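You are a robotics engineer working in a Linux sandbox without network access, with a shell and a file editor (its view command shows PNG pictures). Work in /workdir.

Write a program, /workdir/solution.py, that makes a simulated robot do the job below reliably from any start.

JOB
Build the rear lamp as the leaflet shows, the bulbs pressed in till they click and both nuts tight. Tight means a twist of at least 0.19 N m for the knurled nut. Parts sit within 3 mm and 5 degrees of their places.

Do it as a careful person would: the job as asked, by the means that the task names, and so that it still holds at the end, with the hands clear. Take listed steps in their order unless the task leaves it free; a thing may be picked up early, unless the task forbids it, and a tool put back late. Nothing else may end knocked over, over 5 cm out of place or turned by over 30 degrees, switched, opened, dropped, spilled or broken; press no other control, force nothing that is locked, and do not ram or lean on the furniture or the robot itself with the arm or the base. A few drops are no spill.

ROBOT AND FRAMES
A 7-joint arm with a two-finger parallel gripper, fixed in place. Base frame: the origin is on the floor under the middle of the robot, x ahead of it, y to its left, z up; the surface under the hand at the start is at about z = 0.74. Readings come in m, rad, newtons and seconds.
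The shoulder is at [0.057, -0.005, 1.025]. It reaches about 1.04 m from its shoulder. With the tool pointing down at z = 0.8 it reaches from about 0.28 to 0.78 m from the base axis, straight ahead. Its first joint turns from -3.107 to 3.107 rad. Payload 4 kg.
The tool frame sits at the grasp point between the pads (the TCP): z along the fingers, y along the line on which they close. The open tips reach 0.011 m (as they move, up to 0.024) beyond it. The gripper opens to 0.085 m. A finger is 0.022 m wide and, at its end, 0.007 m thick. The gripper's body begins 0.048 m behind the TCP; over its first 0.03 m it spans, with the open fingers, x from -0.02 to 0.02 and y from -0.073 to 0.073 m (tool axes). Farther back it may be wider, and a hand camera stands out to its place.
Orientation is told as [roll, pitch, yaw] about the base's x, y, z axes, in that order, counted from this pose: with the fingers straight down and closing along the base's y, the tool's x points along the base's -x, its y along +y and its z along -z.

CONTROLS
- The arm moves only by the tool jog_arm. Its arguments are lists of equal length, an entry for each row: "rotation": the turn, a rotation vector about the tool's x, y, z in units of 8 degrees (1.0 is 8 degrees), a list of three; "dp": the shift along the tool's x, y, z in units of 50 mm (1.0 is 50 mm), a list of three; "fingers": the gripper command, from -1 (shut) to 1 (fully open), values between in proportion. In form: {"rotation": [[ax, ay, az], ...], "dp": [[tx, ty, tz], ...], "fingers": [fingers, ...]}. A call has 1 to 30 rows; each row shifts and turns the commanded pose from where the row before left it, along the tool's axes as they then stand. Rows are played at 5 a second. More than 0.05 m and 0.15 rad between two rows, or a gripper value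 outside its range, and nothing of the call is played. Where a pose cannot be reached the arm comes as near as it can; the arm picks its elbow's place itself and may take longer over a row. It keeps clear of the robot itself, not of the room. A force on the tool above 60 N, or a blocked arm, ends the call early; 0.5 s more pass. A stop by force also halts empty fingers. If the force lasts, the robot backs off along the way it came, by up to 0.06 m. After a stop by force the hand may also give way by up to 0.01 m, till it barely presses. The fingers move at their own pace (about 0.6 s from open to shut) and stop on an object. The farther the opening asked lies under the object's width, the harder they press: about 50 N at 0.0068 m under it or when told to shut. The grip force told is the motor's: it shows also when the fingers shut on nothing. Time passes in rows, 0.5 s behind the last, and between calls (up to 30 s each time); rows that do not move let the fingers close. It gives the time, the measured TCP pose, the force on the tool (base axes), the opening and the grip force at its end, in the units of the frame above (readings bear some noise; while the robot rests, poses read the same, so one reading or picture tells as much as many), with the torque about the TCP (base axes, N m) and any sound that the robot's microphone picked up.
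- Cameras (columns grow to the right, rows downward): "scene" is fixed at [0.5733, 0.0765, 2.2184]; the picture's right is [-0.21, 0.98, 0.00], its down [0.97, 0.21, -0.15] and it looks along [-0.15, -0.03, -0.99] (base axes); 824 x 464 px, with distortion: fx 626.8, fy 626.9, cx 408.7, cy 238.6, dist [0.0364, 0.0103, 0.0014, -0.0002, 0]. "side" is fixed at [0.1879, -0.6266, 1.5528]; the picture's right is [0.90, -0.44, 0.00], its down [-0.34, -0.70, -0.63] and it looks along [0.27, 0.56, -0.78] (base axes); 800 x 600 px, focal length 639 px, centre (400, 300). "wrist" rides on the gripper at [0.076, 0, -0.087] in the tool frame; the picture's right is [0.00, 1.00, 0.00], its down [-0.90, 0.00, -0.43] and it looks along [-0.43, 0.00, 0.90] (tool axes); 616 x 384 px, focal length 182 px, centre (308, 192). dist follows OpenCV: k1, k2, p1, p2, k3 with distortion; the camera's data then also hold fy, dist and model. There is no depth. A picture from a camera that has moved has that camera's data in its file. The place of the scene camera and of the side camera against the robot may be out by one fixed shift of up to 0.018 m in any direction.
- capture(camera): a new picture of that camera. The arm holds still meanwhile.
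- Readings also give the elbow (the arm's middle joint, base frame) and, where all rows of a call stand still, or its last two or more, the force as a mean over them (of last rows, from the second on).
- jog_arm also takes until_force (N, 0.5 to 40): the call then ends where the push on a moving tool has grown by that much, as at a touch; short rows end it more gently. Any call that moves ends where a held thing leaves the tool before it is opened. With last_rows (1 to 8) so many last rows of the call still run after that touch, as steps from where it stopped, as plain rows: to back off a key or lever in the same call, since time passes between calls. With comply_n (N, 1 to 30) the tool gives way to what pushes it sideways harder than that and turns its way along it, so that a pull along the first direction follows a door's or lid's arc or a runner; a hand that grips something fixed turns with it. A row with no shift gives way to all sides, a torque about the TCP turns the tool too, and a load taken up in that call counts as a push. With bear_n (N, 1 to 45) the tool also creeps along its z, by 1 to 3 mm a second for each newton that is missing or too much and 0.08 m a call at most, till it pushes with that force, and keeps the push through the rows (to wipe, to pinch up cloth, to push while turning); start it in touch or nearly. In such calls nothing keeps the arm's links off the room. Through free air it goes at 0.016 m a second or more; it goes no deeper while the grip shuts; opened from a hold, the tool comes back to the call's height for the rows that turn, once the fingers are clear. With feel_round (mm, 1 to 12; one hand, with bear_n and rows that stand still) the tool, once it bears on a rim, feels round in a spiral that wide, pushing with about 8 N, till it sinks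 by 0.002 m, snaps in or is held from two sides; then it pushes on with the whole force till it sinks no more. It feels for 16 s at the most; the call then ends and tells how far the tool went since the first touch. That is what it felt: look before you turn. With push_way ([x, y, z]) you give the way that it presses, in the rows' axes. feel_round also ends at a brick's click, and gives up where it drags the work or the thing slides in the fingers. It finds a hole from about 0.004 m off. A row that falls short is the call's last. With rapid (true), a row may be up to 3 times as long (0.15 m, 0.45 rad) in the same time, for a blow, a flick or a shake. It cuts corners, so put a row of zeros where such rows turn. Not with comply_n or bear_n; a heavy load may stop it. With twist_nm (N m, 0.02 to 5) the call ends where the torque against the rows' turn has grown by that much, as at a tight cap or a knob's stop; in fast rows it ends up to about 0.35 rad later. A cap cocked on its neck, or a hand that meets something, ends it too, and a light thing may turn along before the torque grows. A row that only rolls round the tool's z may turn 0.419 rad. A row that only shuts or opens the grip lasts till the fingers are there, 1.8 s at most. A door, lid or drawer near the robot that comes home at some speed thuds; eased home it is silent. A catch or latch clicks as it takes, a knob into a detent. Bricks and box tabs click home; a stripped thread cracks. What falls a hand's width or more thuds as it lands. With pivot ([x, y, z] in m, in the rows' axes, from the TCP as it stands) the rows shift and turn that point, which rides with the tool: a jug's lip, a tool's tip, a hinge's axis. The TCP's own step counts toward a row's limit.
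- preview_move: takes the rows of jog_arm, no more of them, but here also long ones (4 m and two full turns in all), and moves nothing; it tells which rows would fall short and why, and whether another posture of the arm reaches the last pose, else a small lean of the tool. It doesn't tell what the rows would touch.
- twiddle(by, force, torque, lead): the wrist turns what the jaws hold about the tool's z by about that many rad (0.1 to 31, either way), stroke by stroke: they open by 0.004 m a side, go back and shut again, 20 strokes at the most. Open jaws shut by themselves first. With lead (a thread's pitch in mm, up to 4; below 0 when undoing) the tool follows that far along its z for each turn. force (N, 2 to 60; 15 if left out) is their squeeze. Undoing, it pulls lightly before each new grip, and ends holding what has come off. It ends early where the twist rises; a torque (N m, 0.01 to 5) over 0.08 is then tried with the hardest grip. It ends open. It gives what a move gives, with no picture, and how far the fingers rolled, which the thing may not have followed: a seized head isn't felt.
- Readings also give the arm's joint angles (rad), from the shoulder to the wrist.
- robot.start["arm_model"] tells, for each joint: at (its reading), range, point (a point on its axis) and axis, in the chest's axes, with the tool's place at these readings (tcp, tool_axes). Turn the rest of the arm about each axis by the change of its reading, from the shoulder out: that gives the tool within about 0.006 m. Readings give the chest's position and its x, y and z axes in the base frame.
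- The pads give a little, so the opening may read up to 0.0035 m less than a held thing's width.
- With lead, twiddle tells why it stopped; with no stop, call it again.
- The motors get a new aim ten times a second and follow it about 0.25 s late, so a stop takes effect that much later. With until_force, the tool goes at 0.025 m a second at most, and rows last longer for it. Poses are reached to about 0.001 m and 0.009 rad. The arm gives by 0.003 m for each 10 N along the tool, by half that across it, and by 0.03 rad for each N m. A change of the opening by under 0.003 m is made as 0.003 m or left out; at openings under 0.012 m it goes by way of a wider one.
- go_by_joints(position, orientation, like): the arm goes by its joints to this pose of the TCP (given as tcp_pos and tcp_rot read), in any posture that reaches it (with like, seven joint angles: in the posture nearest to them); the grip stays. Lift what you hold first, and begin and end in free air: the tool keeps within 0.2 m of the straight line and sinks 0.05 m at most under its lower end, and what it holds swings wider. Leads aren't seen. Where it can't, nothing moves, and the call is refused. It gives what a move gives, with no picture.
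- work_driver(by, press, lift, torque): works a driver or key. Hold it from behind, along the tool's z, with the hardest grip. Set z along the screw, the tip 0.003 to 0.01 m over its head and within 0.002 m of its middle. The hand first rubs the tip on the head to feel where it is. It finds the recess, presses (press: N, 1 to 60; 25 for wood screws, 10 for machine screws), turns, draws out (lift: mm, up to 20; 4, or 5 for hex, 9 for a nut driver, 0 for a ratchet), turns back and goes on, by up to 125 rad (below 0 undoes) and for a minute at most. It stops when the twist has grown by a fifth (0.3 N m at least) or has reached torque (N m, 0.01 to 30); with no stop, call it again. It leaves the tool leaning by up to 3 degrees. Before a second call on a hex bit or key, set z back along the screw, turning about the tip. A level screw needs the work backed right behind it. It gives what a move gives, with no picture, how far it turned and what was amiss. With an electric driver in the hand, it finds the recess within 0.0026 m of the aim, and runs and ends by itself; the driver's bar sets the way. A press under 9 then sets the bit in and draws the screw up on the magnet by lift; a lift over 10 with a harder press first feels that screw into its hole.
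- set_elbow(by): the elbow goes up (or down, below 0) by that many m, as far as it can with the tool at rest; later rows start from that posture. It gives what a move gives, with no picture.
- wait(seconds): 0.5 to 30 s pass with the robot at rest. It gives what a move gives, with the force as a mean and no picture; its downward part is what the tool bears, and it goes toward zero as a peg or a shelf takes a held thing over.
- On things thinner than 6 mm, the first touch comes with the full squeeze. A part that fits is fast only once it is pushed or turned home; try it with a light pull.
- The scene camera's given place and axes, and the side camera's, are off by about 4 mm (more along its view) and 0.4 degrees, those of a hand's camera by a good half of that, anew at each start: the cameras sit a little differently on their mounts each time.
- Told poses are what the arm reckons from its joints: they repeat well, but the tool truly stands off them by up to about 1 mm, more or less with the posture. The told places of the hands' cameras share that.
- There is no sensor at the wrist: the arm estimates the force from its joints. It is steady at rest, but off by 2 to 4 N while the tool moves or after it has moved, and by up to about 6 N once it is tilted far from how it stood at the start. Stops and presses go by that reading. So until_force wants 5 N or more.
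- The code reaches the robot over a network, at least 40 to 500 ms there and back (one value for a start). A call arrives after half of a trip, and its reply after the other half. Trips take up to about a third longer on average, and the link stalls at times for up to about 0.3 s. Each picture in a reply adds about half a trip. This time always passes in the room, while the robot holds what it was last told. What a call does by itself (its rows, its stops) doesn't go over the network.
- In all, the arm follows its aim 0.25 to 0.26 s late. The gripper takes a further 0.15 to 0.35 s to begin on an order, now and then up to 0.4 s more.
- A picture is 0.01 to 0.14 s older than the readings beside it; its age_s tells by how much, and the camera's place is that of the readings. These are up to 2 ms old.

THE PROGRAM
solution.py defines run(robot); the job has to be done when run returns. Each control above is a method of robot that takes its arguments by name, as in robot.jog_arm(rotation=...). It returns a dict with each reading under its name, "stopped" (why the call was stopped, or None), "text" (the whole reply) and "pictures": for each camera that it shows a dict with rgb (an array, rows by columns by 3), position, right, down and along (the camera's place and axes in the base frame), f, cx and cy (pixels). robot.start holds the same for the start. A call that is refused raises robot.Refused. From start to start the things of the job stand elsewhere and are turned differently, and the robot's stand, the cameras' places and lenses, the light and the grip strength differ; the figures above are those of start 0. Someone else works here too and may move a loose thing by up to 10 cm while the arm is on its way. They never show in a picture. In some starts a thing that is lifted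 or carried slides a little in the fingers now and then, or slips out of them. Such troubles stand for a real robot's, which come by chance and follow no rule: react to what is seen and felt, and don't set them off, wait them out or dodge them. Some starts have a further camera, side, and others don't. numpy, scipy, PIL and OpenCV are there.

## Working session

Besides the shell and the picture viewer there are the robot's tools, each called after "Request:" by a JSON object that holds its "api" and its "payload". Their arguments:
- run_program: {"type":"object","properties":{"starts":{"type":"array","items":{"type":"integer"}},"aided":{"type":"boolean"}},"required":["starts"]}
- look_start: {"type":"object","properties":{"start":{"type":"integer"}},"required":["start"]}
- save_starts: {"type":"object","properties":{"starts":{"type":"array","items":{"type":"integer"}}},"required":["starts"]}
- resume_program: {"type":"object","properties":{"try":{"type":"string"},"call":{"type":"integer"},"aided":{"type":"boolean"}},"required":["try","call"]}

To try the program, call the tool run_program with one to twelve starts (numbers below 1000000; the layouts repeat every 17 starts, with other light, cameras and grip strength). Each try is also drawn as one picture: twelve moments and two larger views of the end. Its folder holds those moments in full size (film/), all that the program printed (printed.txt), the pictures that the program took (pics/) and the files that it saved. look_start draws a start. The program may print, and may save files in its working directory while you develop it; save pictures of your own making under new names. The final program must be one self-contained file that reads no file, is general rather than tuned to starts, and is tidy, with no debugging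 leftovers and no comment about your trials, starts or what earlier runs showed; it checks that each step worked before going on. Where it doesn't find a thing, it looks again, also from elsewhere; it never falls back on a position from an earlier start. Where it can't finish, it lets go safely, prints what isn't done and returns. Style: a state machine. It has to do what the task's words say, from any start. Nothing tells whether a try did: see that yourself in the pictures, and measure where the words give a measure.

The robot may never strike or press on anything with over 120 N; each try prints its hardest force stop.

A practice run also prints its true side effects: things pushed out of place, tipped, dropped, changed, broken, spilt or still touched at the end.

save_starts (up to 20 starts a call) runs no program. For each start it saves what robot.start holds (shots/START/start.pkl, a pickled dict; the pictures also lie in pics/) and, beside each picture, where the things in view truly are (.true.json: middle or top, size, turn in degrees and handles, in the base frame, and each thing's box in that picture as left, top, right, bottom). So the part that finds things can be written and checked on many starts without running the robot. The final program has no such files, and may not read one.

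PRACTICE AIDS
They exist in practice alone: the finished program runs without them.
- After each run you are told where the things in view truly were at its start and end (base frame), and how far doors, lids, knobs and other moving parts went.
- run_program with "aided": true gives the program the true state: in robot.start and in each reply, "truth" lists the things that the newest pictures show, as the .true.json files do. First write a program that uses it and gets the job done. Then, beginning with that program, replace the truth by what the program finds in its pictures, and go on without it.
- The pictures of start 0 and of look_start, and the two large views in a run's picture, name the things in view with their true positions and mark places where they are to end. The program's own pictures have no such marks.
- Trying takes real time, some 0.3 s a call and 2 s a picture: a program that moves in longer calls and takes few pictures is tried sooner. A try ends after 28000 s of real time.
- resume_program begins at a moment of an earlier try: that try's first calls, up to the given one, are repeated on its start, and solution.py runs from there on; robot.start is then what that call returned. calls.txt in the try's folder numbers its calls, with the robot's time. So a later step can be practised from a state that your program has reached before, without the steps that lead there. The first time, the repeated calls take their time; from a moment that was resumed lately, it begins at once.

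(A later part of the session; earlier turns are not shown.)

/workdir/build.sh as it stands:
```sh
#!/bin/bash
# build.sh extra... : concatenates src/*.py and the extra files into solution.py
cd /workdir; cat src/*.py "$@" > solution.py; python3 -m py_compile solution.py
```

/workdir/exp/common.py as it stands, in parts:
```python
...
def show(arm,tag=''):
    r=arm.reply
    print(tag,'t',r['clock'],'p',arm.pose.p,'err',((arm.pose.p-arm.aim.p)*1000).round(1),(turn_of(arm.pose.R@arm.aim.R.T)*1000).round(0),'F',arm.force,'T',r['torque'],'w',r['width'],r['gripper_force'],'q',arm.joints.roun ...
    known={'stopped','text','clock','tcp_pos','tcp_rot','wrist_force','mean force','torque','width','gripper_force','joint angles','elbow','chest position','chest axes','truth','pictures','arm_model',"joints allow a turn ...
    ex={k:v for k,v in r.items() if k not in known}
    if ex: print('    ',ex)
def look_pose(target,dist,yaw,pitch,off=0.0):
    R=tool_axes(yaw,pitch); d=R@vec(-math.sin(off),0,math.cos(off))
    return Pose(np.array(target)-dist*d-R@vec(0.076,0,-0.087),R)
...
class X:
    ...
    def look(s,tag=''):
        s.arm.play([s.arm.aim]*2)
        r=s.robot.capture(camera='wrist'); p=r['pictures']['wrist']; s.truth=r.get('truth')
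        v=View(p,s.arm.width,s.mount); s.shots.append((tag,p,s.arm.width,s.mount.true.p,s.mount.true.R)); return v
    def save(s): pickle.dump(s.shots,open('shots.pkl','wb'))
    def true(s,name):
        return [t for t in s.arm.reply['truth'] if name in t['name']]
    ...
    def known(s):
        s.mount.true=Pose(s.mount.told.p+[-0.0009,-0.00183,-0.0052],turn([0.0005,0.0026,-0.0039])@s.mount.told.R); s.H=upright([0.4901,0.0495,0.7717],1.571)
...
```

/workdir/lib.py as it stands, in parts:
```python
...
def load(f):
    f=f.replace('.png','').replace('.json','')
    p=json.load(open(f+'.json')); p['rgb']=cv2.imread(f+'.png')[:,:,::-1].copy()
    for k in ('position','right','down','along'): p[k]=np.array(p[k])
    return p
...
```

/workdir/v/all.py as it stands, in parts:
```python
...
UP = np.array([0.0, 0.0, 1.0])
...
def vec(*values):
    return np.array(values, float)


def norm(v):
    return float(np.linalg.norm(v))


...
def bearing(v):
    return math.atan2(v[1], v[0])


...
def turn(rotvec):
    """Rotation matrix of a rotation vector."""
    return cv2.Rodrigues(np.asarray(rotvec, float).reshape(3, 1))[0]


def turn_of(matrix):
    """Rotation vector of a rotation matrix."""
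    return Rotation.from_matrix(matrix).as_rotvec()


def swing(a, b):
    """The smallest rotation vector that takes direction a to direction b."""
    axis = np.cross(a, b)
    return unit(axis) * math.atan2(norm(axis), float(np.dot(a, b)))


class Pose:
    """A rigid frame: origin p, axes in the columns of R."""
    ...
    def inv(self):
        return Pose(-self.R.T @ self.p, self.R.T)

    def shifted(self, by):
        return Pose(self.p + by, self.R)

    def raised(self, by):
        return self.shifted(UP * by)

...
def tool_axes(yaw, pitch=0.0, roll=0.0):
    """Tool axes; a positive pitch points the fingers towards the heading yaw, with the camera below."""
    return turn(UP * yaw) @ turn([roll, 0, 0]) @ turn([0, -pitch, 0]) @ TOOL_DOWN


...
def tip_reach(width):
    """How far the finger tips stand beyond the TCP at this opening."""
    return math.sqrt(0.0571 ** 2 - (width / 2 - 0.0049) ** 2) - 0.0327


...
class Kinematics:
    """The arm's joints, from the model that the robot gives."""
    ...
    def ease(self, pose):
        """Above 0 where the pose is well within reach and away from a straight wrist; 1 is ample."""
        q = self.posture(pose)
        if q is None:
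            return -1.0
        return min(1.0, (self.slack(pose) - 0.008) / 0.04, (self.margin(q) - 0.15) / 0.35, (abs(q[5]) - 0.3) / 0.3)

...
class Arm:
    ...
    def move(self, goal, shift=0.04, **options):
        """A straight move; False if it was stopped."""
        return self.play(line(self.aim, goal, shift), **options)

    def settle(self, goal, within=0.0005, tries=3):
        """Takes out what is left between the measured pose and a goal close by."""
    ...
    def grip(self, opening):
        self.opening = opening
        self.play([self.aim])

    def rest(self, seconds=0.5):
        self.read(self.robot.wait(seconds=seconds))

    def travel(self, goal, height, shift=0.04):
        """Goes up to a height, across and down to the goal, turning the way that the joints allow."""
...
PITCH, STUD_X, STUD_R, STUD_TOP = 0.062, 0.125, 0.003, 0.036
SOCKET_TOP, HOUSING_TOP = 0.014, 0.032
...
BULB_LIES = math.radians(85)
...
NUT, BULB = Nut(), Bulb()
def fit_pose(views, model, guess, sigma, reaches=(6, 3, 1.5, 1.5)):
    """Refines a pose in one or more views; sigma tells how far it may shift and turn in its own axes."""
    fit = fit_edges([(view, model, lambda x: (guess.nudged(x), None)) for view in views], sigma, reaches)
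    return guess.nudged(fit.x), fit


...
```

```bash
cd /workdir && cat exp/common.py exp/e2.py dev.py shots.py mont.py lib.py
```

```text
np.set_printoptions(precision=4,suppress=True,linewidth=200)
def show(arm,tag=''):
    r=arm.reply
    print(tag,'t',r['clock'],'p',arm.pose.p,'err',((arm.pose.p-arm.aim.p)*1000).round(1),(turn_of(arm.pose.R@arm.aim.R.T)*1000).round(0),'F',arm.force,'T',r['torque'],'w',r['width'],r['gripper_force'],'q',arm.joints.round(2),r['stopped'],arm.heard)
    known={'stopped','text','clock','tcp_pos','tcp_rot','wrist_force','mean force','torque','width','gripper_force','joint angles','elbow','chest position','chest axes','truth','pictures','arm_model',"joints allow a turn about the tool's z of"}
    ex={k:v for k,v in r.items() if k not in known}
    if ex: print('    ',ex)
def look_pose(target,dist,yaw,pitch,off=0.0):
    R=tool_axes(yaw,pitch); d=R@vec(-math.sin(off),0,math.cos(off))
    return Pose(np.array(target)-dist*d-R@vec(0.076,0,-0.087),R)
import pickle
class X:
    def __init__(s,robot):
        s.robot=robot; s.arm=Arm(robot); s.mount=Mount(); s.shots=[]; s.truth=robot.start.get('truth')
    def look(s,tag=''):
        s.arm.play([s.arm.aim]*2)
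        r=s.robot.capture(camera='wrist'); p=r['pictures']['wrist']; s.truth=r.get('truth')
        v=View(p,s.arm.width,s.mount); s.shots.append((tag,p,s.arm.width,s.mount.true.p,s.mount.true.R)); return v
    def save(s): pickle.dump(s.shots,open('shots.pkl','wb'))
    def true(s,name):
        return [t for t in s.arm.reply['truth'] if name in t['name']]
    def calib(s,H):
        vs=[]
        for yaw,pitch,dist,off in [(-1.57,0,0.17,0.1),(-3.14,0,0.17,0.1),(-3.14,0.3,0.17,0.3)]:
            s.arm.travel(look_pose(H.p,dist,yaw,pitch,off),0.9); vs.append(s.look('cal'))
        s.mount.true,s.H,f=calibrate(vs,s.mount,H); print('cal',s.mount.true.p,turn_of(s.mount.true.R@s.mount.told.R.T),s.H.p,s.H.yaw,f.share)
    def known(s):
        s.mount.true=Pose(s.mount.told.p+[-0.0009,-0.00183,-0.0052],turn([0.0005,0.0026,-0.0039])@s.mount.told.R); s.H=upright([0.4901,0.0495,0.7717],1.571)
    def plate(s,part,guess,off=0.031,yaw=math.pi,under=0.002):
        arm=s.arm; arm.grip(0.078)
        R=tool_axes(guess.yaw+yaw); sg=round(R[:,0]@guess.R[:,0])
        arm.travel(Pose(guess((sg*off,0,0.1)),R),0.88)
        v=s.look(part.name); P,f=fit_pose([v],part.edges,guess,[.004,.004,.004,.05,.02,.03]); print('plate',P.p,P.yaw,f.share)
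        g=Pose(P((sg*off,0,tip_reach(0.058)-under)),tool_axes(P.yaw+yaw))
        arm.move(g.raised(0.02)); arm.move(g,0.01); arm.settle(g); arm.rest(); show(arm,'before'); arm.grip(0.0); show(arm,'grip')
        held=arm.pose.inv()@P
        arm.move(arm.aim.raised(0.03),0.01); arm.rest(); show(arm,'lifted')
        H=s.H
        T=upright(H((0,0,STUD_TOP+0.003)),H.yaw)
        if part is BEZEL: T=upright(H((0,0,0.049)),H.yaw)
        if arm.kin.ease(T@held.inv())<0.5: T=upright(T.p,H.yaw+math.pi)
        arm.travel((T@held.inv()).shifted(H.R[:,1]*0.07),0.88)
        v=s.look('beside'); P,f=fit_pose([v],part.edges,v.tool@held,[.003,.002,.003,.01,.03,.02]); h2=v.tool.inv()@P
        print('held',(h2.p-held.p)*1000,turn_of(held.R.T@h2.R)*1000,f.share,f.spread*1000); held=h2
        v.hide(P(part.body)); H2,f=fit_pose([v],housing_edges,H,[.002,.002,.001,1e-5,1e-5,.005],(3,1.5,1.5)); print('housing',H2.p,H2.yaw,f.share,f.spread*1000)
        arm.travel(T@held.inv(),0.8)
        for k in range(5):
            v=s.look('over'); P,f=fit_pose([v],part.edges,v.tool@held,[.001,.001,.001,.003,.01,.005],(3,1.5,1.5)); h2=v.tool.inv()@P
            e=P([(STUD_X,0,0),(-STUD_X,0,0)])-T([(STUD_X,0,0),(-STUD_X,0,0)])
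            print('over',(h2.p-held.p)*1000,turn_of(held.R.T@h2.R)*1000,round(f.share,2),'err',(e*1000).round(2).tolist()); held=h2
            if np.abs(e[:,:2]).max()<0.0003: break
            arm.move(T@P.inv()@arm.aim)
        arm.move(arm.aim.raised(-0.01),0.001,until_force=6); show(arm,'thread'); s.look('threaded')
        arm.move(arm.aim.raised(-(T.p[2]-H.p[2]-part.seat-0.01+0.003)),0.003,until_force=6); show(arm,'down')
        v=s.look('down'); P,f=fit_pose([v],part.edges,v.tool@held,[.002,.002,.003,.01,.03,.01]); print('down',H.inv()(P.p)*1000,turn_of(P.R),f.share)
        arm.grip(0.07); show(arm,'open'); arm.travel(look_pose(H.p,0.17,-3.14,0,0.1),0.87)
        v=s.look('done'); P,f=fit_pose([v],part.edges,upright(H((0,0,part.seat)),H.yaw),[.002,.002,.003,.01,.03,.01]); print('done',H.inv()(P.p)*1000,turn_of(P.R),f.share,s.true(part.name))
def run(robot):
    x=X(robot)
    try:
        x.calib(upright([0.487,0.053,0.772],1.55))
        x.plate(GASKET,upright([.5,.255,.754],-.035))
        x.plate(REFLECTOR,upright([.499,.361,.754],.157))
    finally: x.save()
import pickle, sys, glob, os, json
src=''.join(open(f).read() for f in sorted(glob.glob('/workdir/src/*.py')))
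exec(compile(src,'/workdir/v/all.py','exec')); open('/workdir/v/all.py','w').write(src)
np.set_printoptions(precision=4,suppress=True,linewidth=200)
def draw(view,pts,sc=3,crop=None,im=None,col=(255,0,255)):
    if im is None: im=cv2.resize(view.rgb.clip(0,255).astype(np.uint8),None,fx=sc,fy=sc,interpolation=cv2.INTER_CUBIC)
    if pts is not None and len(pts):
        for (u,v),s in zip(view.project(pts),view.sees(pts)):
            if abs(u)<5000 and abs(v)<5000: cv2.circle(im,(int(round(((u+0.5)*sc-0.5)*16)),int(round(((v+0.5)*sc-0.5)*16))),14,col if s else (255,255,0),-1,cv2.LINE_AA,4)
    if crop is not None: im=im[int(crop[1]*sc):int(crop[3]*sc),int(crop[0]*sc):int(crop[2]*sc)]
    return im
def around(view,pt,half,hy=None):
    u,v=view.project(np.array(pt)); hy=hy or half
    u=int(np.clip(u,half,view.size[0]-half)); v=int(np.clip(v,hy,view.size[1]-hy)); return (u-half,v-hy,u+half,v+hy)
def sheet(f,ims,cols,labels=None):
    h=max(i.shape[0] for i in ims); w=max(i.shape[1] for i in ims)
    rows=(len(ims)+cols-1)//cols; M=np.zeros((rows*h,cols*w,3),np.uint8)
    for k,i in enumerate(ims):
        M[k//cols*h:k//cols*h+i.shape[0],k%cols*w:k%cols*w+i.shape[1]]=i if i.ndim==3 else i[...,None]
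        if labels: cv2.putText(M,str(labels[k]),(k%cols*w+3,k//cols*h+14),0,0.5,(255,255,0),1)
    cv2.imwrite(f,M[:,:,::-1])
def rounded(hl,hw,rc,z,step=0.006):
    P=[];T=[]
    for s in (1,-1):
        for x in np.linspace(-1,1,41)*(hl-rc): P.append((x,s*hw,z)); T.append((-s,0,0))
        for y in np.linspace(-1,1,7)*(hw-rc): P.append((s*hl,y,z)); T.append((0,s,0))
        for t in (1,-1):
            for a in np.linspace(0.25,1.32,3): P.append((s*(hl-rc+rc*math.cos(a)),t*(hw-rc+rc*math.sin(a)),z)); T.append((-t*math.sin(a),s*math.cos(a),0))
    T=np.array(T,float); return np.array(P),T,np.cross(T,UP)
def fit_general(views,geo,p0,sig,reaches=(6,3,1.5,1.5),least=10):
    """geo(p,i)->(points,tangents,use,camera)"""
    names=list(sig); s=np.array([sig[k] for k in names]); u=np.zeros(len(s))
    P=lambda u:{**p0,**{k:p0.get(k,0)+u[j]*s[j] for j,k in enumerate(names)}}
    for reach in reaches:
        M=[]
        for i,v in enumerate(views):
            pts,tan,use,cam=geo(P(u),i); v.camera=cam
            px,n,st,seen=v.find_edges(pts,tan,reach); g=use&seen&(st>least); M.append((g,px[g],n[g]))
        def res(u,split=False):
            p=P(u); out=[]
            for i,v in enumerate(views):
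                pts,_,_,cam=geo(p,i); g,px,n=M[i]; out.append(np.einsum('ij,ij->i',v.project(pts[g],cam)-px,n)+p.get('bias',0))
            return out if split else np.concatenate(out)
        sc=max(0.3,reach/4)
        for _ in range(3):
            r=res(u); J=np.stack([(res(u+1e-3*e)-r)*1e3 for e in np.eye(len(u))],1)
            for _ in range(4):
                w=1/(1+(r/sc)**2)/(3*sc)**2; H=J.T@(J*w[:,None])+np.eye(len(u)); st=-np.linalg.solve(H,J.T@(w*r)+u); u=u+st; r=r+J@st
    return P(u),res(u,True),dict(zip(names,np.sqrt(np.diag(np.linalg.inv(H)))*s))
import sys
from dev import *
def shots(run):
    out=[]
    for s in pickle.load(open(glob.glob(f'/workdir/runs/{int(run):03d}_*/shots.pkl')[0],'rb')):
        m=Mount(); m.true=Pose(s[3],s[4]); v=View(s[1],s[2],m); v.tag=s[0]; out.append(v)
    return out
if __name__=='__main__':
    V=shots(sys.argv[1]); print([(i,v.tag) for i,v in enumerate(V)])
    if len(sys.argv)>2:
        idx=eval(sys.argv[2]); crop=eval(sys.argv[3]); sc=float(sys.argv[4]); cols=int(sys.argv[5])
        sheet('v/a.png',[draw(V[i],None,sc,crop) for i in idx],cols,[f'{i} {V[i].tag}' for i in idx])
#!/usr/bin/env python3
"""mont.py out cols scale [crop x0,y0,x1,y1] files..."""
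import sys,cv2,numpy as np,os
out,cols,sc=sys.argv[1],int(sys.argv[2]),float(sys.argv[3]); a=sys.argv[4:]; crop=None
if a[0]=='crop': crop=list(map(int,a[1].split(','))); a=a[2:]
ims=[]
for f in a:
    im=cv2.imread(f)
    if crop: im=im[crop[1]:crop[3],crop[0]:crop[2]]
    im=cv2.resize(im,None,fx=sc,fy=sc,interpolation=cv2.INTER_CUBIC if sc>1 else cv2.INTER_AREA)
    cv2.putText(im,os.path.basename(f)[:-4],(4,14),0,0.5,(0,255,255),1); ims.append(im)
h=max(i.shape[0] for i in ims); w=max(i.shape[1] for i in ims)
rows=(len(ims)+cols-1)//cols; M=np.zeros((rows*h,cols*w,3),np.uint8)
for k,i in enumerate(ims): M[k//cols*h:k//cols*h+i.shape[0],k%cols*w:k%cols*w+i.shape[1]]=i
cv2.imwrite(out,M)
import numpy as np, cv2, json, glob, os, pickle
def load(f):
    f=f.replace('.png','').replace('.json','')
    p=json.load(open(f+'.json')); p['rgb']=cv2.imread(f+'.png')[:,:,::-1].copy()
    for k in ('position','right','down','along'): p[k]=np.array(p[k])
    return p
def project(p,X):
    X=np.asarray(X,float); d=X-p['position']; z=d@p['along']; x=d@p['right']/z; y=d@p['down']/z
    if 'dist' in p:
        k1,k2,p1,p2,k3=p['dist']; r2=x*x+y*y; g=1+k1*r2+k2*r2*r2+k3*r2**3
        x,y=x*g+2*p1*x*y+p2*(r2+2*x*x), y*g+p1*(r2+2*y*y)+2*p2*x*y
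    return np.stack([p['cx']+p['f']*x-0.5,p['cy']+p.get('fy',p['f'])*y-0.5],-1)
def ray(p,uv):
    uv=np.asarray(uv,float)+0.5
    x=(uv[...,0]-p['cx'])/p['f']; y=(uv[...,1]-p['cy'])/p['f']
    return x[...,None]*p['right']+y[...,None]*p['down']+p['along']
def onz(p,uv,z):
    r=ray(p,uv); return p['position']+r*((z-p['position'][2])/r[...,2])[...,None]
def ortho(p,c,z,w,h,res,yaw=0):
    u=(np.arange(int(w/res))-int(w/res)/2)*res; v=(np.arange(int(h/res))-int(h/res)/2)*res
    U,V=np.meshgrid(u,v); ex=np.array([-np.sin(yaw),np.cos(yaw)]); ey=np.array([np.cos(yaw),np.sin(yaw)])
    X=np.dstack([c[0]+U*ex[0]+V*ey[0],c[1]+U*ex[1]+V*ey[1],np.full_like(U,z)])
    uv=project(p,X).astype(np.float32)
    return cv2.remap(p['rgb'],uv[...,0],uv[...,1],cv2.INTER_CUBIC)
def grid(im,res,step=0.01):
    im=im.copy(); h,w=im.shape[:2]; s=step/res
    for k in range(-60,60):
        for l in range(-60,60):
            x,y=int(round(w/2+k*s)),int(round(h/2+l*s))
            if 0<=x<w and 0<=y<h: cv2.circle(im,(x,y),2 if (k%5==0 and l%5==0) else 0,(255,0,255),-1); im[y,max(x-1,0):x+2]=(255,0,255)
    return im
def save(f,im): cv2.imwrite(f,np.ascontiguousarray(im[:,:,::-1]))
def tri(obs):
    A=np.zeros((3,3));b=np.zeros(3)
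    for p,uv in obs:
        r=ray(p,uv); r/=np.linalg.norm(r); M=np.eye(3)-np.outer(r,r); A+=M; b+=M@p['position']
    X=np.linalg.solve(A,b); return X,[np.round(project(p,X)-uv,1).tolist() for p,uv in obs]
```

View /workdir/start0/pics/000_scene.png

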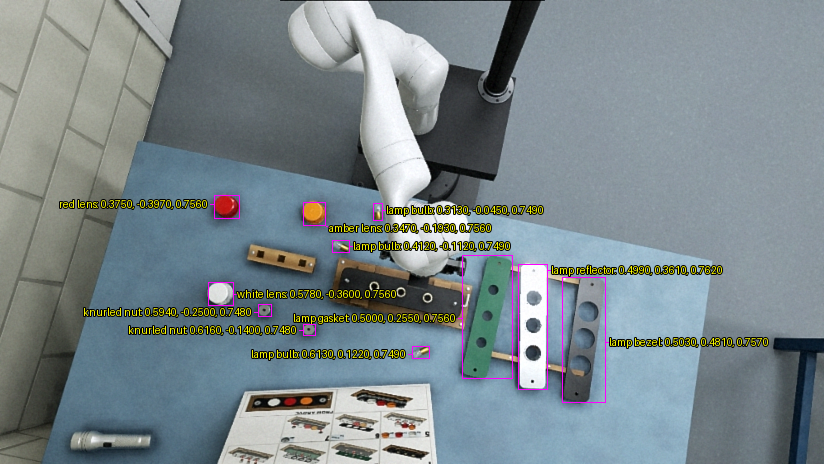

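View /workdir/start0/pics/000_side.png

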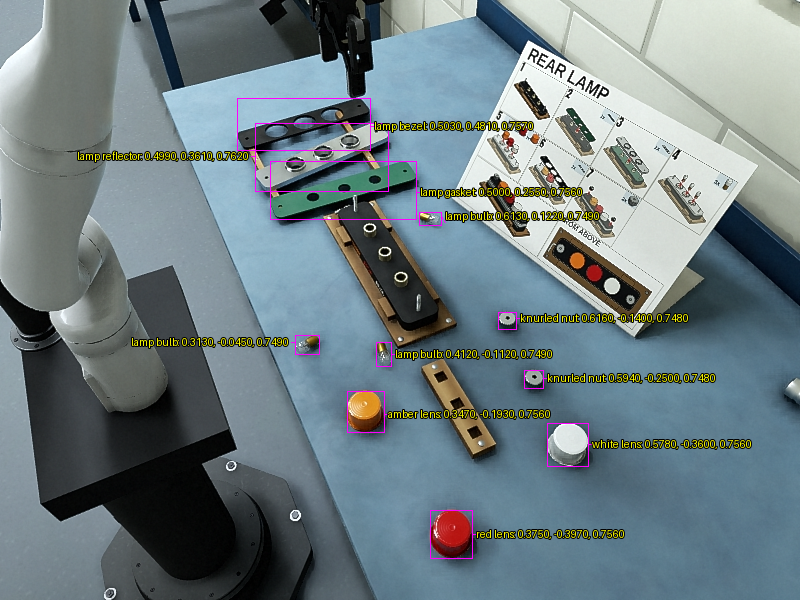

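```bash
cd /workdir && cat runs/006_start0/printed.txt | tail -30; tail -5 runs/006_start0/calls.txt; ls shots/0 shots/0/pics; python3 - <<'E'
import json,glob
for f in sorted(glob.glob('shots/0/pics/*scene*.true.json')):
    t=json.load(open(f)); print(json.dumps(t)[:3000])
E
```

```text
grip t 28.4 p [0.5304 0.254  0.771 ] err [ 0.   0.2 -0.1] [-1.  4. -2.] F [0.31 0.51 0.8 ] T [-0.11, -0.07, 0.16] w 0.0581 49.9 q [ 0.38  0.86 -0.19  1.52  0.2   0.79 -0.68] None 
lifted t 31.4 p [0.5303 0.2542 0.8014] err [-0.1  0.4  0.3] [-1.  4. -4.] F [ 0.64  1.43 -1.74] T [-0.27, 0.02, 0.1] w 0.0581 49.2 q [ 0.38  0.81 -0.2   1.5   0.19  0.86 -0.67] None 
held [ 0.2754 -0.2173  0.635 ] [ 0.7725 -2.5522 -1.5825] 0.8829787234042553 [0.1602 0.2216 0.4917 8.7255 6.1545 2.3427]
housing [0.4902 0.0496 0.7708] 1.5733983527905955 1.0 [0.1144 0.3603 0.3901 0.01   0.01   3.2449]
over [-0.0157 -0.1415 -0.2239] [ 0.0954  1.8396 -0.7007] 0.9 err [[-0.55, -0.65, -0.45], [-0.63, -0.65, 0.86]]
over [ 0.048  -0.0395 -0.1253] [ 0.1459  1.4753 -0.4065] 0.91 err [[0.26, 0.56, 0.26], [0.02, 0.56, -0.41]]
over [ 0.0152 -0.0033 -0.0716] [ 0.1384  0.8422 -0.0867] 0.91 err [[0.26, 0.58, 0.22], [0.02, 0.58, -0.23]]
over [-0.0215  0.0176  0.0283] [ 0.1197 -0.5401  0.1865] 0.89 err [[-0.63, -0.66, -0.68], [-0.74, -0.66, 0.72]]
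over [ 0.0213 -0.0539  0.0072] [ 0.1928 -0.0112 -0.5472] 0.93 err [[0.52, -0.58, 1.08], [0.32, -0.58, 0.14]]
thread t 55.6 p [0.4894 0.0816 0.8172] err [-0.8  0.6  0.6] [-5.  2. -5.] F [-0.3  1.7  0.9] T [-0.35, -0.11, 0.22] w 0.0581 49.3 q [-0.2   0.7  -0.59  1.84  0.54  0.77  0.89] None 
down t 60.4 p [0.4896 0.0814 0.7913] err [0. 0. 0.] [-5.  2. -5.] F [-0.1  0.3  0.5] T [-0.2, 0.08, 0.04] w 0.0581 50.0 q [-0.18  0.74 -0.55  1.86  0.58  0.71  0.86] stopped in row 11: the force on the tool changed by as much as was asked; the commanded pose now lies on the row's line, as far along as the tool got 
     {'stopped in row 11': "the force on the tool changed by as much as was asked; the commanded pose now lies on the row's line, as far along as the tool got"}
down [0.4292 0.3457 3.774 ] [-0.0017  0.0038  1.5726] 0.7446808510638298
open t 63.5 p [0.4897 0.0814 0.7913] err [0.1 0.  0. ] [-5.  2. -5.] F [0.19 0.65 0.55] T [-0.28, 0.09, 0.05] w 0.07 0.0 q [-0.18  0.74 -0.55  1.86  0.58  0.71  0.87] None 
done [0.576  0.2834 0.7394] [-0.0004  0.0004  1.5758] 0.7853403141361257 [{'name': 'lamp gasket', 'centre': [0.49, 0.051, 0.774], 'size': [0.28, 0.058, 0.004], 'yaw': 90.0, 'tilt': 0, 'foot_top_z': [0.772, 0.776]}]
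plate [0.4986 0.3602 0.7541] 0.16798401798617543 0.9673202614379085
before t 82.8 p [0.529  0.3656 0.7714] err [-0.2  0.2  0.2] [-6.  0. -1.] F [ 0.38  1.07 -0.49] T [-0.08, -0.03, 0.04] w 0.0781 0.1 q [ 0.55  0.97 -0.22  1.25  0.23  0.95 -0.64] None 
grip t 84.7 p [0.5293 0.3656 0.7716] err [0.1 0.2 0.4] [ 1.  2. -1.] F [0.14 1.05 0.72] T [-0.24, 0.47, 0.13] w 0.0581 49.9 q [ 0.54  0.97 -0.23  1.26  0.23  0.94 -0.64] None 
lifted t 87.6 p [0.5299 0.3653 0.8015] err [ 0.7 -0.1  0.3] [ 1.  1. -1.] F [ 0.05  1.13 -0.89] T [-0.2, -0.02, -0.12] w 0.0581 49.5 q [ 0.54  0.92 -0.24  1.24  0.22  1.   -0.63] None 
held [ 0.5379 -0.3116  0.9298] [ 0.1662 -3.0653 -2.9423] 0.872093023255814 [0.128  0.2826 0.5212 8.0223 6.0779 2.8573]
housing [0.4903 0.0493 0.7708] 1.5735108902690482 0.9775280898876404 [0.1185 0.3701 0.4002 0.01   0.01   3.2403]
over [-0.0324 -0.0153 -0.1023] [0.0836 0.416  0.034 ] 0.91 err [[0.34, -1.48, 0.72], [0.43, -1.48, 0.79]]
over [ 0.0236  0.0194 -0.0642] [-0.0226  0.2702 -0.1651] 0.9 err [[-0.54, 0.1, -0.25], [1.51, 0.12, -0.04]]
over [-0.0141 -0.0327  0.0054] [0.0607 0.4319 0.1459] 0.9 err [[0.26, 0.2, 0.21], [0.17, 0.2, 0.27]]
thread t 105.8 p [0.49   0.0811 0.8183] err [ 0.6 -0.4  0.9] [-0. -2.  7.] F [-0.3  0.2 -0.3] T [0.14, -0.07, 0.17] w 0.0581 49.9 q [-0.21  0.7  -0.61  1.83  0.55  0.79  0.9 ] None 
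down t 110.6 p [0.4899 0.0809 0.7945] err [0. 0. 0.] [-0. -0.  7.] F [-0.7  1.8  0.9] T [-0.21, 0.08, 0.05] w 0.0581 49.6 q [-0.19  0.74 -0.57  1.85  0.58  0.74  0.87] stopped in row 10: the force on the tool changed by as much as was asked; the commanded pose now lies on the row's line, as far along as the tool got 
     {'stopped in row 10': "the force on the tool changed by as much as was asked; the commanded pose now lies on the row's line, as far along as the tool got"}
down [-0.2812  0.17    5.5174] [0.0031 0.0012 1.5727] 0.9069767441860465
open t 113.7 p [0.4899 0.0809 0.7944] err [ 0.   0.  -0.1] [ 1. -9.  6.] F [-0.23  1.27  0.64] T [-0.15, 0.13, -0.01] w 0.07 0.1 q [-0.19  0.74 -0.57  1.86  0.58  0.72  0.86] None 
done [-0.2615  0.1252  5.26  ] [0.0053 0.0018 1.5739] 0.8571428571428571 [{'name': 'lamp reflector', 'centre': [0.49, 0.05, 0.784], 'size': [0.28, 0.058, 0.016], 'yaw': 90.0, 'tilt': 0, 'foot_top_z': [0.776, 0.792]}]
81 112.1 s capture
82 113.7 s jog_arm
83 117.9 s jog_arm
84 119.2 s jog_arm
85 119.5 s capture
shots/0:
pics
start.pkl

shots/0/pics:
000_scene.json
000_scene.png
000_scene.true.json
000_side.json
000_side.png
000_side.true.json
000_wrist.json
000_wrist.png
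000_wrist.true.json
{"time_s": 0.0, "things": [{"name": "lamp gasket", "centre": [0.5, 0.255, 0.756], "size": [0.28, 0.058, 0.004], "yaw": -2.0, "tilt": 0, "foot_top_z": [0.754, 0.758], "box": [462, 255, 512, 378]}, {"name": "lamp reflector", "centre": [0.499, 0.361, 0.762], "size": [0.28, 0.058, 0.016], "yaw": 9.0, "tilt": 0, "foot_top_z": [0.754, 0.77], "box": [518, 264, 547, 389]}, {"name": "amber lens", "centre": [0.347, -0.193, 0.756], "size": [0.053, 0.053, 0.032], "yaw": 124.0, "tilt": 0, "foot_top_z": [0.74, 0.772], "box": [303, 202, 325, 225]}, {"name": "red lens", "centre": [0.375, -0.397, 0.756], "size": [0.053, 0.053, 0.032], "yaw": 115.0, "tilt": 0, "foot_top_z": [0.74, 0.772], "box": [214, 195, 239, 218]}, {"name": "white lens", "centre": [0.578, -0.36, 0.756], "size": [0.053, 0.053, 0.032], "yaw": -82.0, "tilt": 0, "foot_top_z": [0.74, 0.772], "box": [208, 282, 233, 305]}, {"name": "lamp bezel", "centre": [0.503, 0.481, 0.757], "size": [0.28, 0.058, 0.006], "yaw": 1.0, "tilt": 0, "foot_top_z": [0.754, 0.76], "box": [562, 277, 605, 402]}, {"name": "lamp bulb", "centre": [0.613, 0.122, 0.749], "size": [0.018, 0.018, 0.038], "yaw": -168.0, "tilt": 85, "foot_top_z": [0.736, 0.761], "box": [412, 346, 429, 358]}, {"name": "lamp bulb", "centre": [0.313, -0.045, 0.749], "size": [0.018, 0.018, 0.038], "yaw": 82.0, "tilt": 85, "foot_top_z": [0.736, 0.761], "box": [373, 203, 382, 220]}, {"name": "lamp bulb", "centre": [0.412, -0.112, 0.749], "size": [0.018, 0.018, 0.038], "yaw": 144.0, "tilt": 85, "foot_top_z": [0.736, 0.761], "box": [332, 240, 349, 252]}, {"name": "knurled nut", "centre": [0.616, -0.14, 0.748], "size": [0.026, 0.026, 0.017], "yaw": -62.0, "tilt": 0, "foot_top_z": [0.74, 0.757], "box": [303, 324, 315, 335]}, {"name": "knurled nut", "centre": [0.594,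 -0.25, 0.748], "size": [0.026, 0.026, 0.017], "yaw": -117.0, "tilt": 0, "foot_top_z": [0.74, 0.757], "box": [258, 304, 271, 316]}]}
```

```bash
cd /workdir && cat > t6.py <<'E'
from dev import *
for s in range(17):
    st=pickle.load(open(f'shots/{s}/start.pkl','rb')); k=Kinematics(st)
    if s==0: print(k.low,k.high)
    T={}
    for f in glob.glob(f'shots/{s}/pics/*.true.json'):
        for t in json.load(open(f))['things']: T[(t['name'],tuple(t['centre']))]=t
    print(s,k.shoulder.round(3),[(n[:8],c[:2],T[(n,c)]['yaw']) for (n,c) in T if 'bulb' in n])
st=pickle.load(open(f'shots/0/start.pkl','rb')); k=Kinematics(st)
for r in (0.4,0.45,0.5,0.55,0.6,0.65,0.7,0.8):
  for pitch,z in ((0.785,0.83),(-0.785,0.765)):
    print(r,pitch,' '.join('%5.1f'%k.ease(Pose((r,0,z),tool_axes(math.radians(y),pitch))) for y in range(0,181,15)))
E
python3 t6.py; ls -la v | head -30; grep -n "housing" -r t*.py | head
```

```text
[-3.0543 -2.1991 -3.0543  0.0349 -3.0543 -2.042  -3.0543] [3.0543 2.1991 3.0543 2.5307 3.0543 2.042  3.0543]
0 [0.06  0.    1.025] [('lamp bul', (0.613, 0.122), -168.0), ('lamp bul', (0.313, -0.045), 82.0), ('lamp bul', (0.412, -0.112), 144.0)]
1 [0.06  0.    1.025] [('lamp bul', (0.554, 0.177), 78.0), ('lamp bul', (0.655, 0.343), 10.0), ('lamp bul', (0.839, 0.391), -71.0)]
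2 [0.06  0.    1.025] [('lamp bul', (0.46, 0.209), 90.0), ('lamp bul', (0.577, 0.212), 168.0), ('lamp bul', (0.435, 0.333), -132.0)]
3 [0.06  0.    1.025] [('lamp bul', (0.434, 0.262), -131.0), ('lamp bul', (0.491, 0.499), -130.0), ('lamp bul', (0.431, 0.171), 175.0)]
4 [0.06  0.    1.025] [('lamp bul', (0.733, 0.17), 155.0), ('lamp bul', (0.605, 0.279), 147.0), ('lamp bul', (0.579, 0.452), 111.0)]
5 [0.06  0.    1.025] [('lamp bul', (0.496, 0.293), 8.0), ('lamp bul', (0.631, 0.449), -133.0), ('lamp bul', (0.581, 0.188), -15.0)]
6 [ 0.06  -0.     1.025] [('lamp bul', (0.67, 0.196), -107.0), ('lamp bul', (0.617, 0.03), -139.0), ('lamp bul', (0.327, 0.252), 113.0)]
7 [ 0.06  -0.     1.025] [('lamp bul', (0.713, 0.153), -100.0), ('lamp bul', (0.571, 0.124), -19.0), ('lamp bul', (0.256, 0.342), -37.0)]
8 [0.06  0.    1.025] [('lamp bul', (0.762, -0.073), 29.0), ('lamp bul', (0.617, -0.167), 94.0), ('lamp bul', (0.446, 0.325), -15.0)]
9 [ 0.06  -0.     1.025] [('lamp bul', (0.353, -0.174), -24.0), ('lamp bul', (0.6, -0.104), -2.0), ('lamp bul', (0.4, -0.151), -3.0)]
10 [ 0.06  -0.     1.025] [('lamp bul', (0.475, 0.225), -166.0), ('lamp bul', (0.4, 0.057), -5.0), ('lamp bul', (0.688, 0.368), 166.0)]
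11 [ 0.06  -0.     1.025] [('lamp bul', (0.352, 0.191), -101.0), ('lamp bul', (0.551, 0.356), -29.0), ('lamp bul', (0.656, 0.291), -144.0)]
12 [ 0.06  -0.     1.025] [('lamp bul', (0.655, -0.245), -133.0), ('lamp bul', (0.743, -0.329), -35.0), ('lamp bul', (0.367, -0.189), 43.0)]
13 [0.06  0.    1.025] [('lamp bul', (0.408, -0.013), -129.0), ('lamp bul', (0.435, 0.239), 141.0), ('lamp bul', (0.423, 0.166), 8.0)]
14 [ 0.06  -0.     1.025] [('lamp bul', (0.374, -0.3), 125.0), ('lamp bul', (0.329, -0.37), 73.0), ('lamp bul', (0.707, -0.397), 51.0)]
15 [0.06  0.    1.025] [('lamp bul', (0.59, 0.292), -101.0), ('lamp bul', (0.542, 0.488), 142.0), ('lamp bul', (0.707, 0.338), 85.0)]
16 [0.06  0.    1.025] [('lamp bul', (0.488, 0.185), -116.0), ('lamp bul', (0.767, 0.062), -102.0), ('lamp bul', (0.738, 0.241), -17.0)]
0.4 0.785  -1.0  -1.0  -1.0  -1.0   0.1   0.6   1.0   1.0   1.0   1.0   1.0   1.0   1.0
0.4 -0.785  -0.7  -0.4  -0.1   0.1   0.2   0.2   0.1  -0.3  -0.4  -1.0  -1.0  -1.0  -1.0
0.45 0.785  -1.0  -1.0  -1.0  -0.1   0.4   1.0   1.0   1.0   1.0   1.0   0.8   0.6   0.6
0.45 -0.785  -0.7  -0.3  -0.0   0.2   0.4   0.5   0.4   0.1  -0.4  -0.2  -1.0  -1.0  -1.0
0.5 0.785  -1.0  -1.0  -0.1   0.3   0.8   1.0   1.0   1.0   1.0   0.7   0.4   0.2   0.1
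0.5 -0.785  -0.7  -0.3   0.1   0.4   0.6   0.7   0.7   0.5   0.1  -0.6  -0.2  -1.0  -1.0
0.55 0.785  -0.7  -0.0   0.3   0.7   1.0   1.0   1.0   1.0   0.8   0.3  -0.1  -0.4  -0.5
0.55 -0.785  -0.7  -0.2   0.1   0.6   0.9   1.0   1.0   0.9   0.5  -0.1  -0.7  -0.5  -0.7
0.6 0.785  -0.7   0.4   0.7   1.0   1.0   1.0   1.0   1.0   0.4  -0.3  -1.0  -1.0  -1.0
0.6 -0.785  -1.0  -1.0  -1.0  -0.0   0.7   1.0   1.0   1.0   1.0   0.5  -0.2  -0.6  -0.7
0.65 0.785  -0.7   0.6   0.9   1.0   1.0   1.0   1.0   0.7  -0.2  -1.0  -1.0  -1.0  -1.0
0.65 -0.785  -1.0  -1.0  -1.0  -1.0  -0.0   0.9   1.0   1.0   1.0   1.0   0.3  -0.3  -0.7
0.7 0.785  -0.7   0.3   0.7   1.0   1.0   1.0   1.0  -0.0  -1.0  -1.0  -1.0  -1.0  -1.0
0.7 -0.785  -1.0  -1.0  -1.0  -1.0  -1.0  -0.0   1.0   1.0   1.0   1.0   0.8   0.1  -0.7
0.8 0.785  -0.7  -0.1   0.7   1.0   1.0   0.3  -1.0  -1.0  -1.0  -1.0  -1.0  -1.0  -1.0
0.8 -0.785  -1.0  -1.0  -1.0  -1.0  -1.0  -1.0  -1.0   0.3   1.0   1.0   0.6   0.0  -0.7
total 42908
drwxr-xr-x  2 agent agent    4096 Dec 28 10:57 .
drwxr-xr-x 10 agent agent    4096 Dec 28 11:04 ..
-rw-r--r--  1 agent agent 1749020 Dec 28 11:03 a.png
-rw-r--r--  1 agent agent   28493 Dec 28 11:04 all.py
-rw-r--r--  1 agent agent  765420 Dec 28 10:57 b.png
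-rw-r--r--  1 agent agent  920780 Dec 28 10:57 c.png
-rw-r--r--  1 agent agent  318427 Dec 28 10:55 s00.png
-rw-r--r--  1 agent agent  305518 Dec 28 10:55 s01.png
-rw-r--r--  1 agent agent  302337 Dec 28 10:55 s02.png
-rw-r--r--  1 agent agent  317331 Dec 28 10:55 s03.png
-rw-r--r--  1 agent agent  330754 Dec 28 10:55 s04.png
-rw-r--r--  1 agent agent  331236 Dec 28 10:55 s05.png
-rw-r--r--  1 agent agent  306682 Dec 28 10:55 s06.png
-rw-r--r--  1 agent agent  309236 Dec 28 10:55 s07.png
-rw-r--r--  1 agent agent  315437 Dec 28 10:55 s08.png
-rw-r--r--  1 agent agent  316595 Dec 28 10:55 s09.png
-rw-r--r--  1 agent agent  322380 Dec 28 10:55 s10.png
-rw-r--r--  1 agent agent  325632 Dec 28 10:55 s11.png
-rw-r--r--  1 agent agent  283173 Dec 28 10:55 s12.png
-rw-r--r--  1 agent agent  290178 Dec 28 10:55 s13.png
-rw-r--r--  1 agent agent  269722 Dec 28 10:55 s14.png
-rw-r--r--  1 agent agent  270418 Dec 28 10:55 s15.png
-rw-r--r--  1 agent agent  273211 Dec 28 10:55 s16.png
-rw-r--r--  1 agent agent  320771 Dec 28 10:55 s17.png
-rw-r--r--  1 agent agent  316472 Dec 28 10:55 s18.png
-rw-r--r--  1 agent agent  274942 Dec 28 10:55 s19.png
-rw-r--r--  1 agent agent  272468 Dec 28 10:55 s20.png
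-rw-r--r--  1 agent agent  282660 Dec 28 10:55 s21.png
-rw-r--r--  1 agent agent  330154 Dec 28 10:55 s22.png
```

```bash
cd /workdir && cat > exp/e3.py <<'E'
def lying(c,yaw):
    R=turn(UP*yaw)@turn([0,BULB_LIES,0])
    return Pose(np.array(c)-R[:,2]*0.019,R)
def find_bulb(x,c):
    arm=x.arm
    arm.travel(look_pose(c,0.16,bearing(c)+math.pi,0,0.3),0.9)
    v=x.look('bulb'); best=None
    for k in range(12):
        P,f=fit_pose([v],BULB.edges,lying((c[0],c[1],0.7485),k*math.pi/6),[.0003,.003,.003,.3,.01,1e-5],(4,3,1.5,1.5))
        if best is None or f.count>best[1].count: best=P,f
    P,f=best; print('bulb',P((0,0,0.019)),P.R[:,2],f.share,f.count); return P
def bulb(x,c,sx,opening=0.016,iy=2.3):
    arm=x.arm; H=x.H; arm.grip(0.04)
    P=find_bulb(x,c)
    yaw=bearing(P.R[:,2]); R=tool_axes(yaw,-0.785)
    tipc=P((0,0,0.022))+UP*0.002
    g=Pose(tipc-R[:,2]*tip_reach(0.018),R); print('ease',arm.kin.ease(g))
    back=g@Pose((0,0,-0.03))
    arm.travel(back,0.88); v=x.look('pre')
    P,f=fit_pose([v],BULB.edges,P,[.0003,.002,.002,.1,.01,1e-5],(4,3,1.5,1.5)); print('bulb',P((0,0,0.019)),P.R[:,2],f.share,f.count)
    yaw=bearing(P.R[:,2]); R=tool_axes(yaw,-0.785)
    tipc=P((0,0,0.022))+UP*0.002
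    g=Pose(tipc-R[:,2]*tip_reach(0.018),R)
    arm.move(g@Pose((0,0,-0.02))); arm.move(g,0.005); arm.settle(g); v=x.look('at'); show(arm,'at')
    held=v.tool.inv()@P
    arm.grip(opening); arm.rest(); show(arm,'grip'); x.look('gripped')
    arm.move(arm.aim.raised(0.04),0.01); v=x.look('lifted'); show(arm,'lifted')
    P,f=fit_pose([v],BULB.edges,v.tool@held,[.001,.001,.002,.05,.03,1e-5],(4,3,1.5,1.5)); h2=v.tool.inv()@P
    print('held',held.inv()(h2.p)*1000,turn_of(held.R.T@h2.R)*1000,f.share,f.spread*1000); held=h2
    S=H((sx,0,SOCKET_TOP))
    def over(h):
        R=tool_axes(iy,0.7); R=turn(swing((R@held.R)[:,2],UP))@R
        return Pose(S+UP*h-R@held.p,R)
    print('ease',arm.kin.ease(over(0.003)))
    arm.travel(over(0.012),0.9); arm.move(over(0.003),0.005)
    for k in range(3):
        v=x.look('over'); P,f=fit_pose([v],BULB.edges,v.tool@held,[.0005,.0005,.002,.03,.02,1e-5],(3,1.5,1.5)); h2=v.tool.inv()@P
        e=S+UP*0.003-P.p
        print('held',held.inv()(h2.p)*1000,turn_of(held.R.T@h2.R)*1000,f.share,f.spread*1000,'err',e*1000,P.R[:,2]); held=h2
        if norm(e[:2])<0.0004: break
        arm.move(arm.aim.shifted(0.7*e))
    arm.move(arm.aim.raised(-0.012),0.001,until_force=6); show(arm,'in'); v=x.look('in'); print('depth',(S-(v.tool@held).p)*1000)
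    arm.grip(0.028); show(arm,'open'); x.look('open')
    arm.move(arm.aim@Pose((0,0,-0.04)),0.01); x.look('back'); print(x.true('bulb'))
    R=tool_axes(math.pi,0); arm.travel(Pose(S+UP*(0.045+tip_reach(0)),R),0.9); arm.grip(0.0); x.look('above')
    for F in (6,15,30):
        arm.move(Pose(S+UP*(0.012+tip_reach(0)),R),0.002,until_force=F); show(arm,'press'); print((arm.pose.p[2]-tip_reach(0)-S[2])*1000); print(arm.reply['text'][-600:])
    x.look('pressed'); arm.move(arm.aim.raised(0.05)); x.look('after'); print(x.true('bulb'))
def run(robot):
    x=X(robot); x.known()
    try:
        bulb(x,vec(.412,-.112,.749),-PITCH)
    except Trouble as t: print('trouble',t)
    finally: x.save()
E
./build.sh exp/common.py exp/e3.py; python3 mont.py v/a.png 1 5 crop 310,190,440,370 shots/0/pics/000_scene.png
```

```text
(no output)
```

View /workdir/v/a.png

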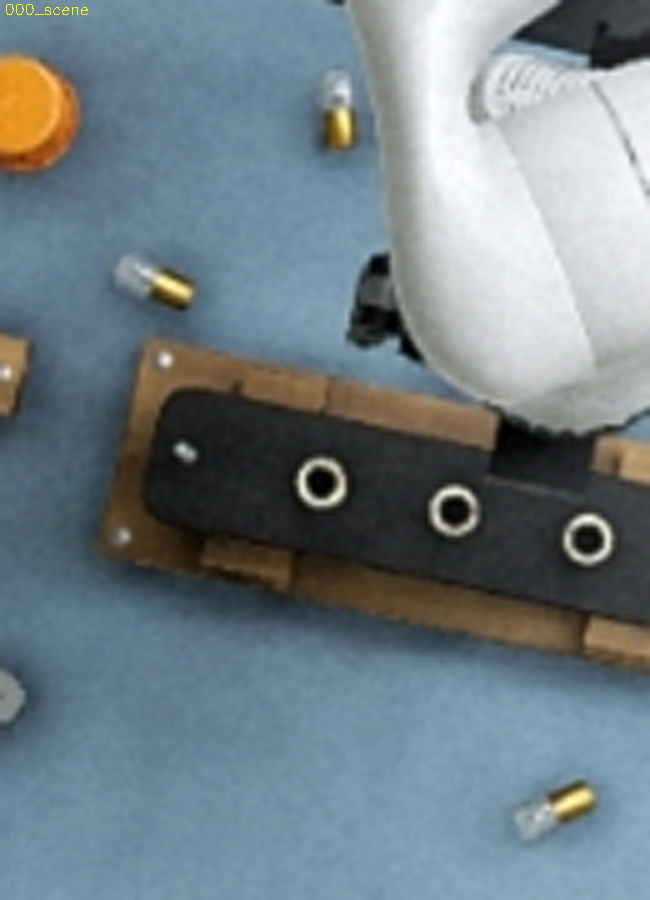

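Request:
{"api": "resume_program", "payload": {"try": "runs/006_start0", "call": 85, "aided": true}}

```text
start 0: the program ran to its end; ended at 196 s after 52 calls; force stops 0; side effects: none; picture: runs/007_start0/film.png
truly, at the start (base frame, m): lamp gasket middle [0.5, 0.255, 0.756], turned -2.0 degrees; lamp reflector middle [0.499, 0.361, 0.762], turned 9.0 degrees; amber lens middle [0.347, -0.193, 0.756], turned 124.0 degrees; red lens middle [0.375, -0.397, 0.756], turned 115.0 degrees; white lens middle [0.578, -0.36, 0.756], turned -82.0 degrees; lamp bezel middle [0.503, 0.481, 0.757], turned 1.0 degrees; lamp bulb middle [0.613, 0.122, 0.749], turned -168.0 degrees; lamp bulb middle [0.313, -0.045, 0.749], turned 82.0 degrees; lamp bulb middle [0.412, -0.112, 0.749], turned 144.0 degrees; knurled nut middle [0.616, -0.14, 0.748], turned -62.0 degrees; knurled nut middle [0.594, -0.25, 0.748], turned -117.0 degrees
truly, at the end (base frame, m): lamp gasket middle [0.49, 0.051, 0.774], turned 90.0 degrees; lamp reflector middle [0.49, 0.05, 0.784], turned 90.0 degrees; amber lens middle [0.347, -0.193, 0.756], turned 124.0 degrees; red lens middle [0.375, -0.397, 0.756], turned 115.0 degrees; white lens middle [0.578, -0.36, 0.756], turned -82.0 degrees; lamp bezel middle [0.503, 0.481, 0.757], turned 1.0 degrees; lamp bulb middle [0.613, 0.122, 0.749], turned -168.0 degrees; lamp bulb middle [0.313, -0.045, 0.749], turned 82.0 degrees; lamp bulb middle [0.49, -0.012, 0.793], turned -26.0 degrees; knurled nut middle [0.616, -0.14, 0.748], turned -62.0 degrees; knurled nut middle [0.594, -0.25, 0.748], turned -117.0 degrees; leaflet middle [0.822, -0.022, 0.873], turned -76.0 degrees
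723, -0.073]
elbow: [0.283, -0.0329, 1.3799]
joints allow a turn about the tool's z of: [4.189, -4.014]
chest position: [-0.0001, 0.0001, 1.0247]
chest axes: [[1.0, 0.0, 0.0], [0.0, 1.0, 0.0], [0.0, 0.0, 1.0]]
stopped in row 13: the force on the tool changed by as much as was asked; the commanded pose now lies on the row's line, as far along as the tool got
press t 188.6 p [ 0.4902 -0.013   0.8358] err [0. 0. 0.] [-2. -7.  2.] F [0.4 0.4 2.3] T [-0.01, 0.05, 0.07] w 0.0 40.4 q [-0.13  0.56 -0.13  1.87  0.11  0.71 -0.07] stopped in row 6: the force on the tool changed by as much as was asked; the commanded pose now lies on the row's line, as far along as the tool got 
     {'stopped in row 6': "the force on the tool changed by as much as was asked; the commanded pose now lies on the row's line, as far along as the tool got"}
25.91063368255886
clock: 188.6
tcp_pos: [0.4902, -0.013, 0.8358]
tcp_rot: [0.002, 0.007, -3.14]
wrist_force: [0.4, 0.4, 2.3]
torque: [-0.01, 0.05, 0.07]
width: 0.0
gripper_force: 40.4
joint angles: [-0.126, 0.562, -0.134, 1.866, 0.112, 0.712, -0.072]
elbow: [0.281, -0.033, 1.3809]
joints allow a turn about the tool's z of: [4.189, -4.014]
chest position: [-0.0001, 0.0001, 1.0247]
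chest axes: [[1.0, 0.0, 0.0], [0.0, 1.0, 0.0], [0.0, 0.0, 1.0]]
stopped in row 6: the force on the tool changed by as much as was asked; the commanded pose now lies on the row's line, as far along as the tool got
press t 190.8 p [ 0.4921 -0.0118  0.8347] err [ 2.   0.7 12.8] [-4. -9. -0.] F [-3.5  0.5 28.1] T [-0.11, 0.15, 0.13] w 0.0 40.1 q [-0.12  0.57 -0.13  1.86  0.11  0.71 -0.08] None 
24.81063368255887
clock: 190.8
tcp_pos: [0.4921, -0.0118, 0.8347]
tcp_rot: [0.004, 0.009, -3.142]
wrist_force: [-3.5, 0.5, 28.1]
torque: [-0.11, 0.15, 0.13]
width: 0.0
gripper_force: 40.1
joint angles: [-0.119, 0.567, -0.131, 1.861, 0.113, 0.712, -0.077]
elbow: [0.283, -0.0321, 1.38]
joints allow a turn about the tool's z of: [4.189, -4.014]
chest position: [-0.0006, 0.0001, 1.0247]
chest axes: [[1.0, 0.0, 0.0005], [0.0, 1.0, 0.0], [-0.0005, 0.0, 1.0]]
[{'name': 'lamp bulb', 'centre': [0.613, 0.122, 0.749], 'size': [0.018, 0.018, 0.038], 'yaw': -168.0, 'tilt': 85, 'foot_top_z': [0.736, 0.761]}, {'name': 'lamp bulb', 'centre': [0.313, -0.045, 0.749], 'size': [0.018, 0.018, 0.038], 'yaw': 82.0, 'tilt': 85, 'foot_top_z': [0.736, 0.761]}, {'name': 'lamp bulb', 'centre': [0.49, -0.012, 0.793], 'size': [0.018, 0.018, 0.038], 'yaw': -26.0, 'tilt': 0, 'foot_top_z': [0.773, 0.812]}]
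```

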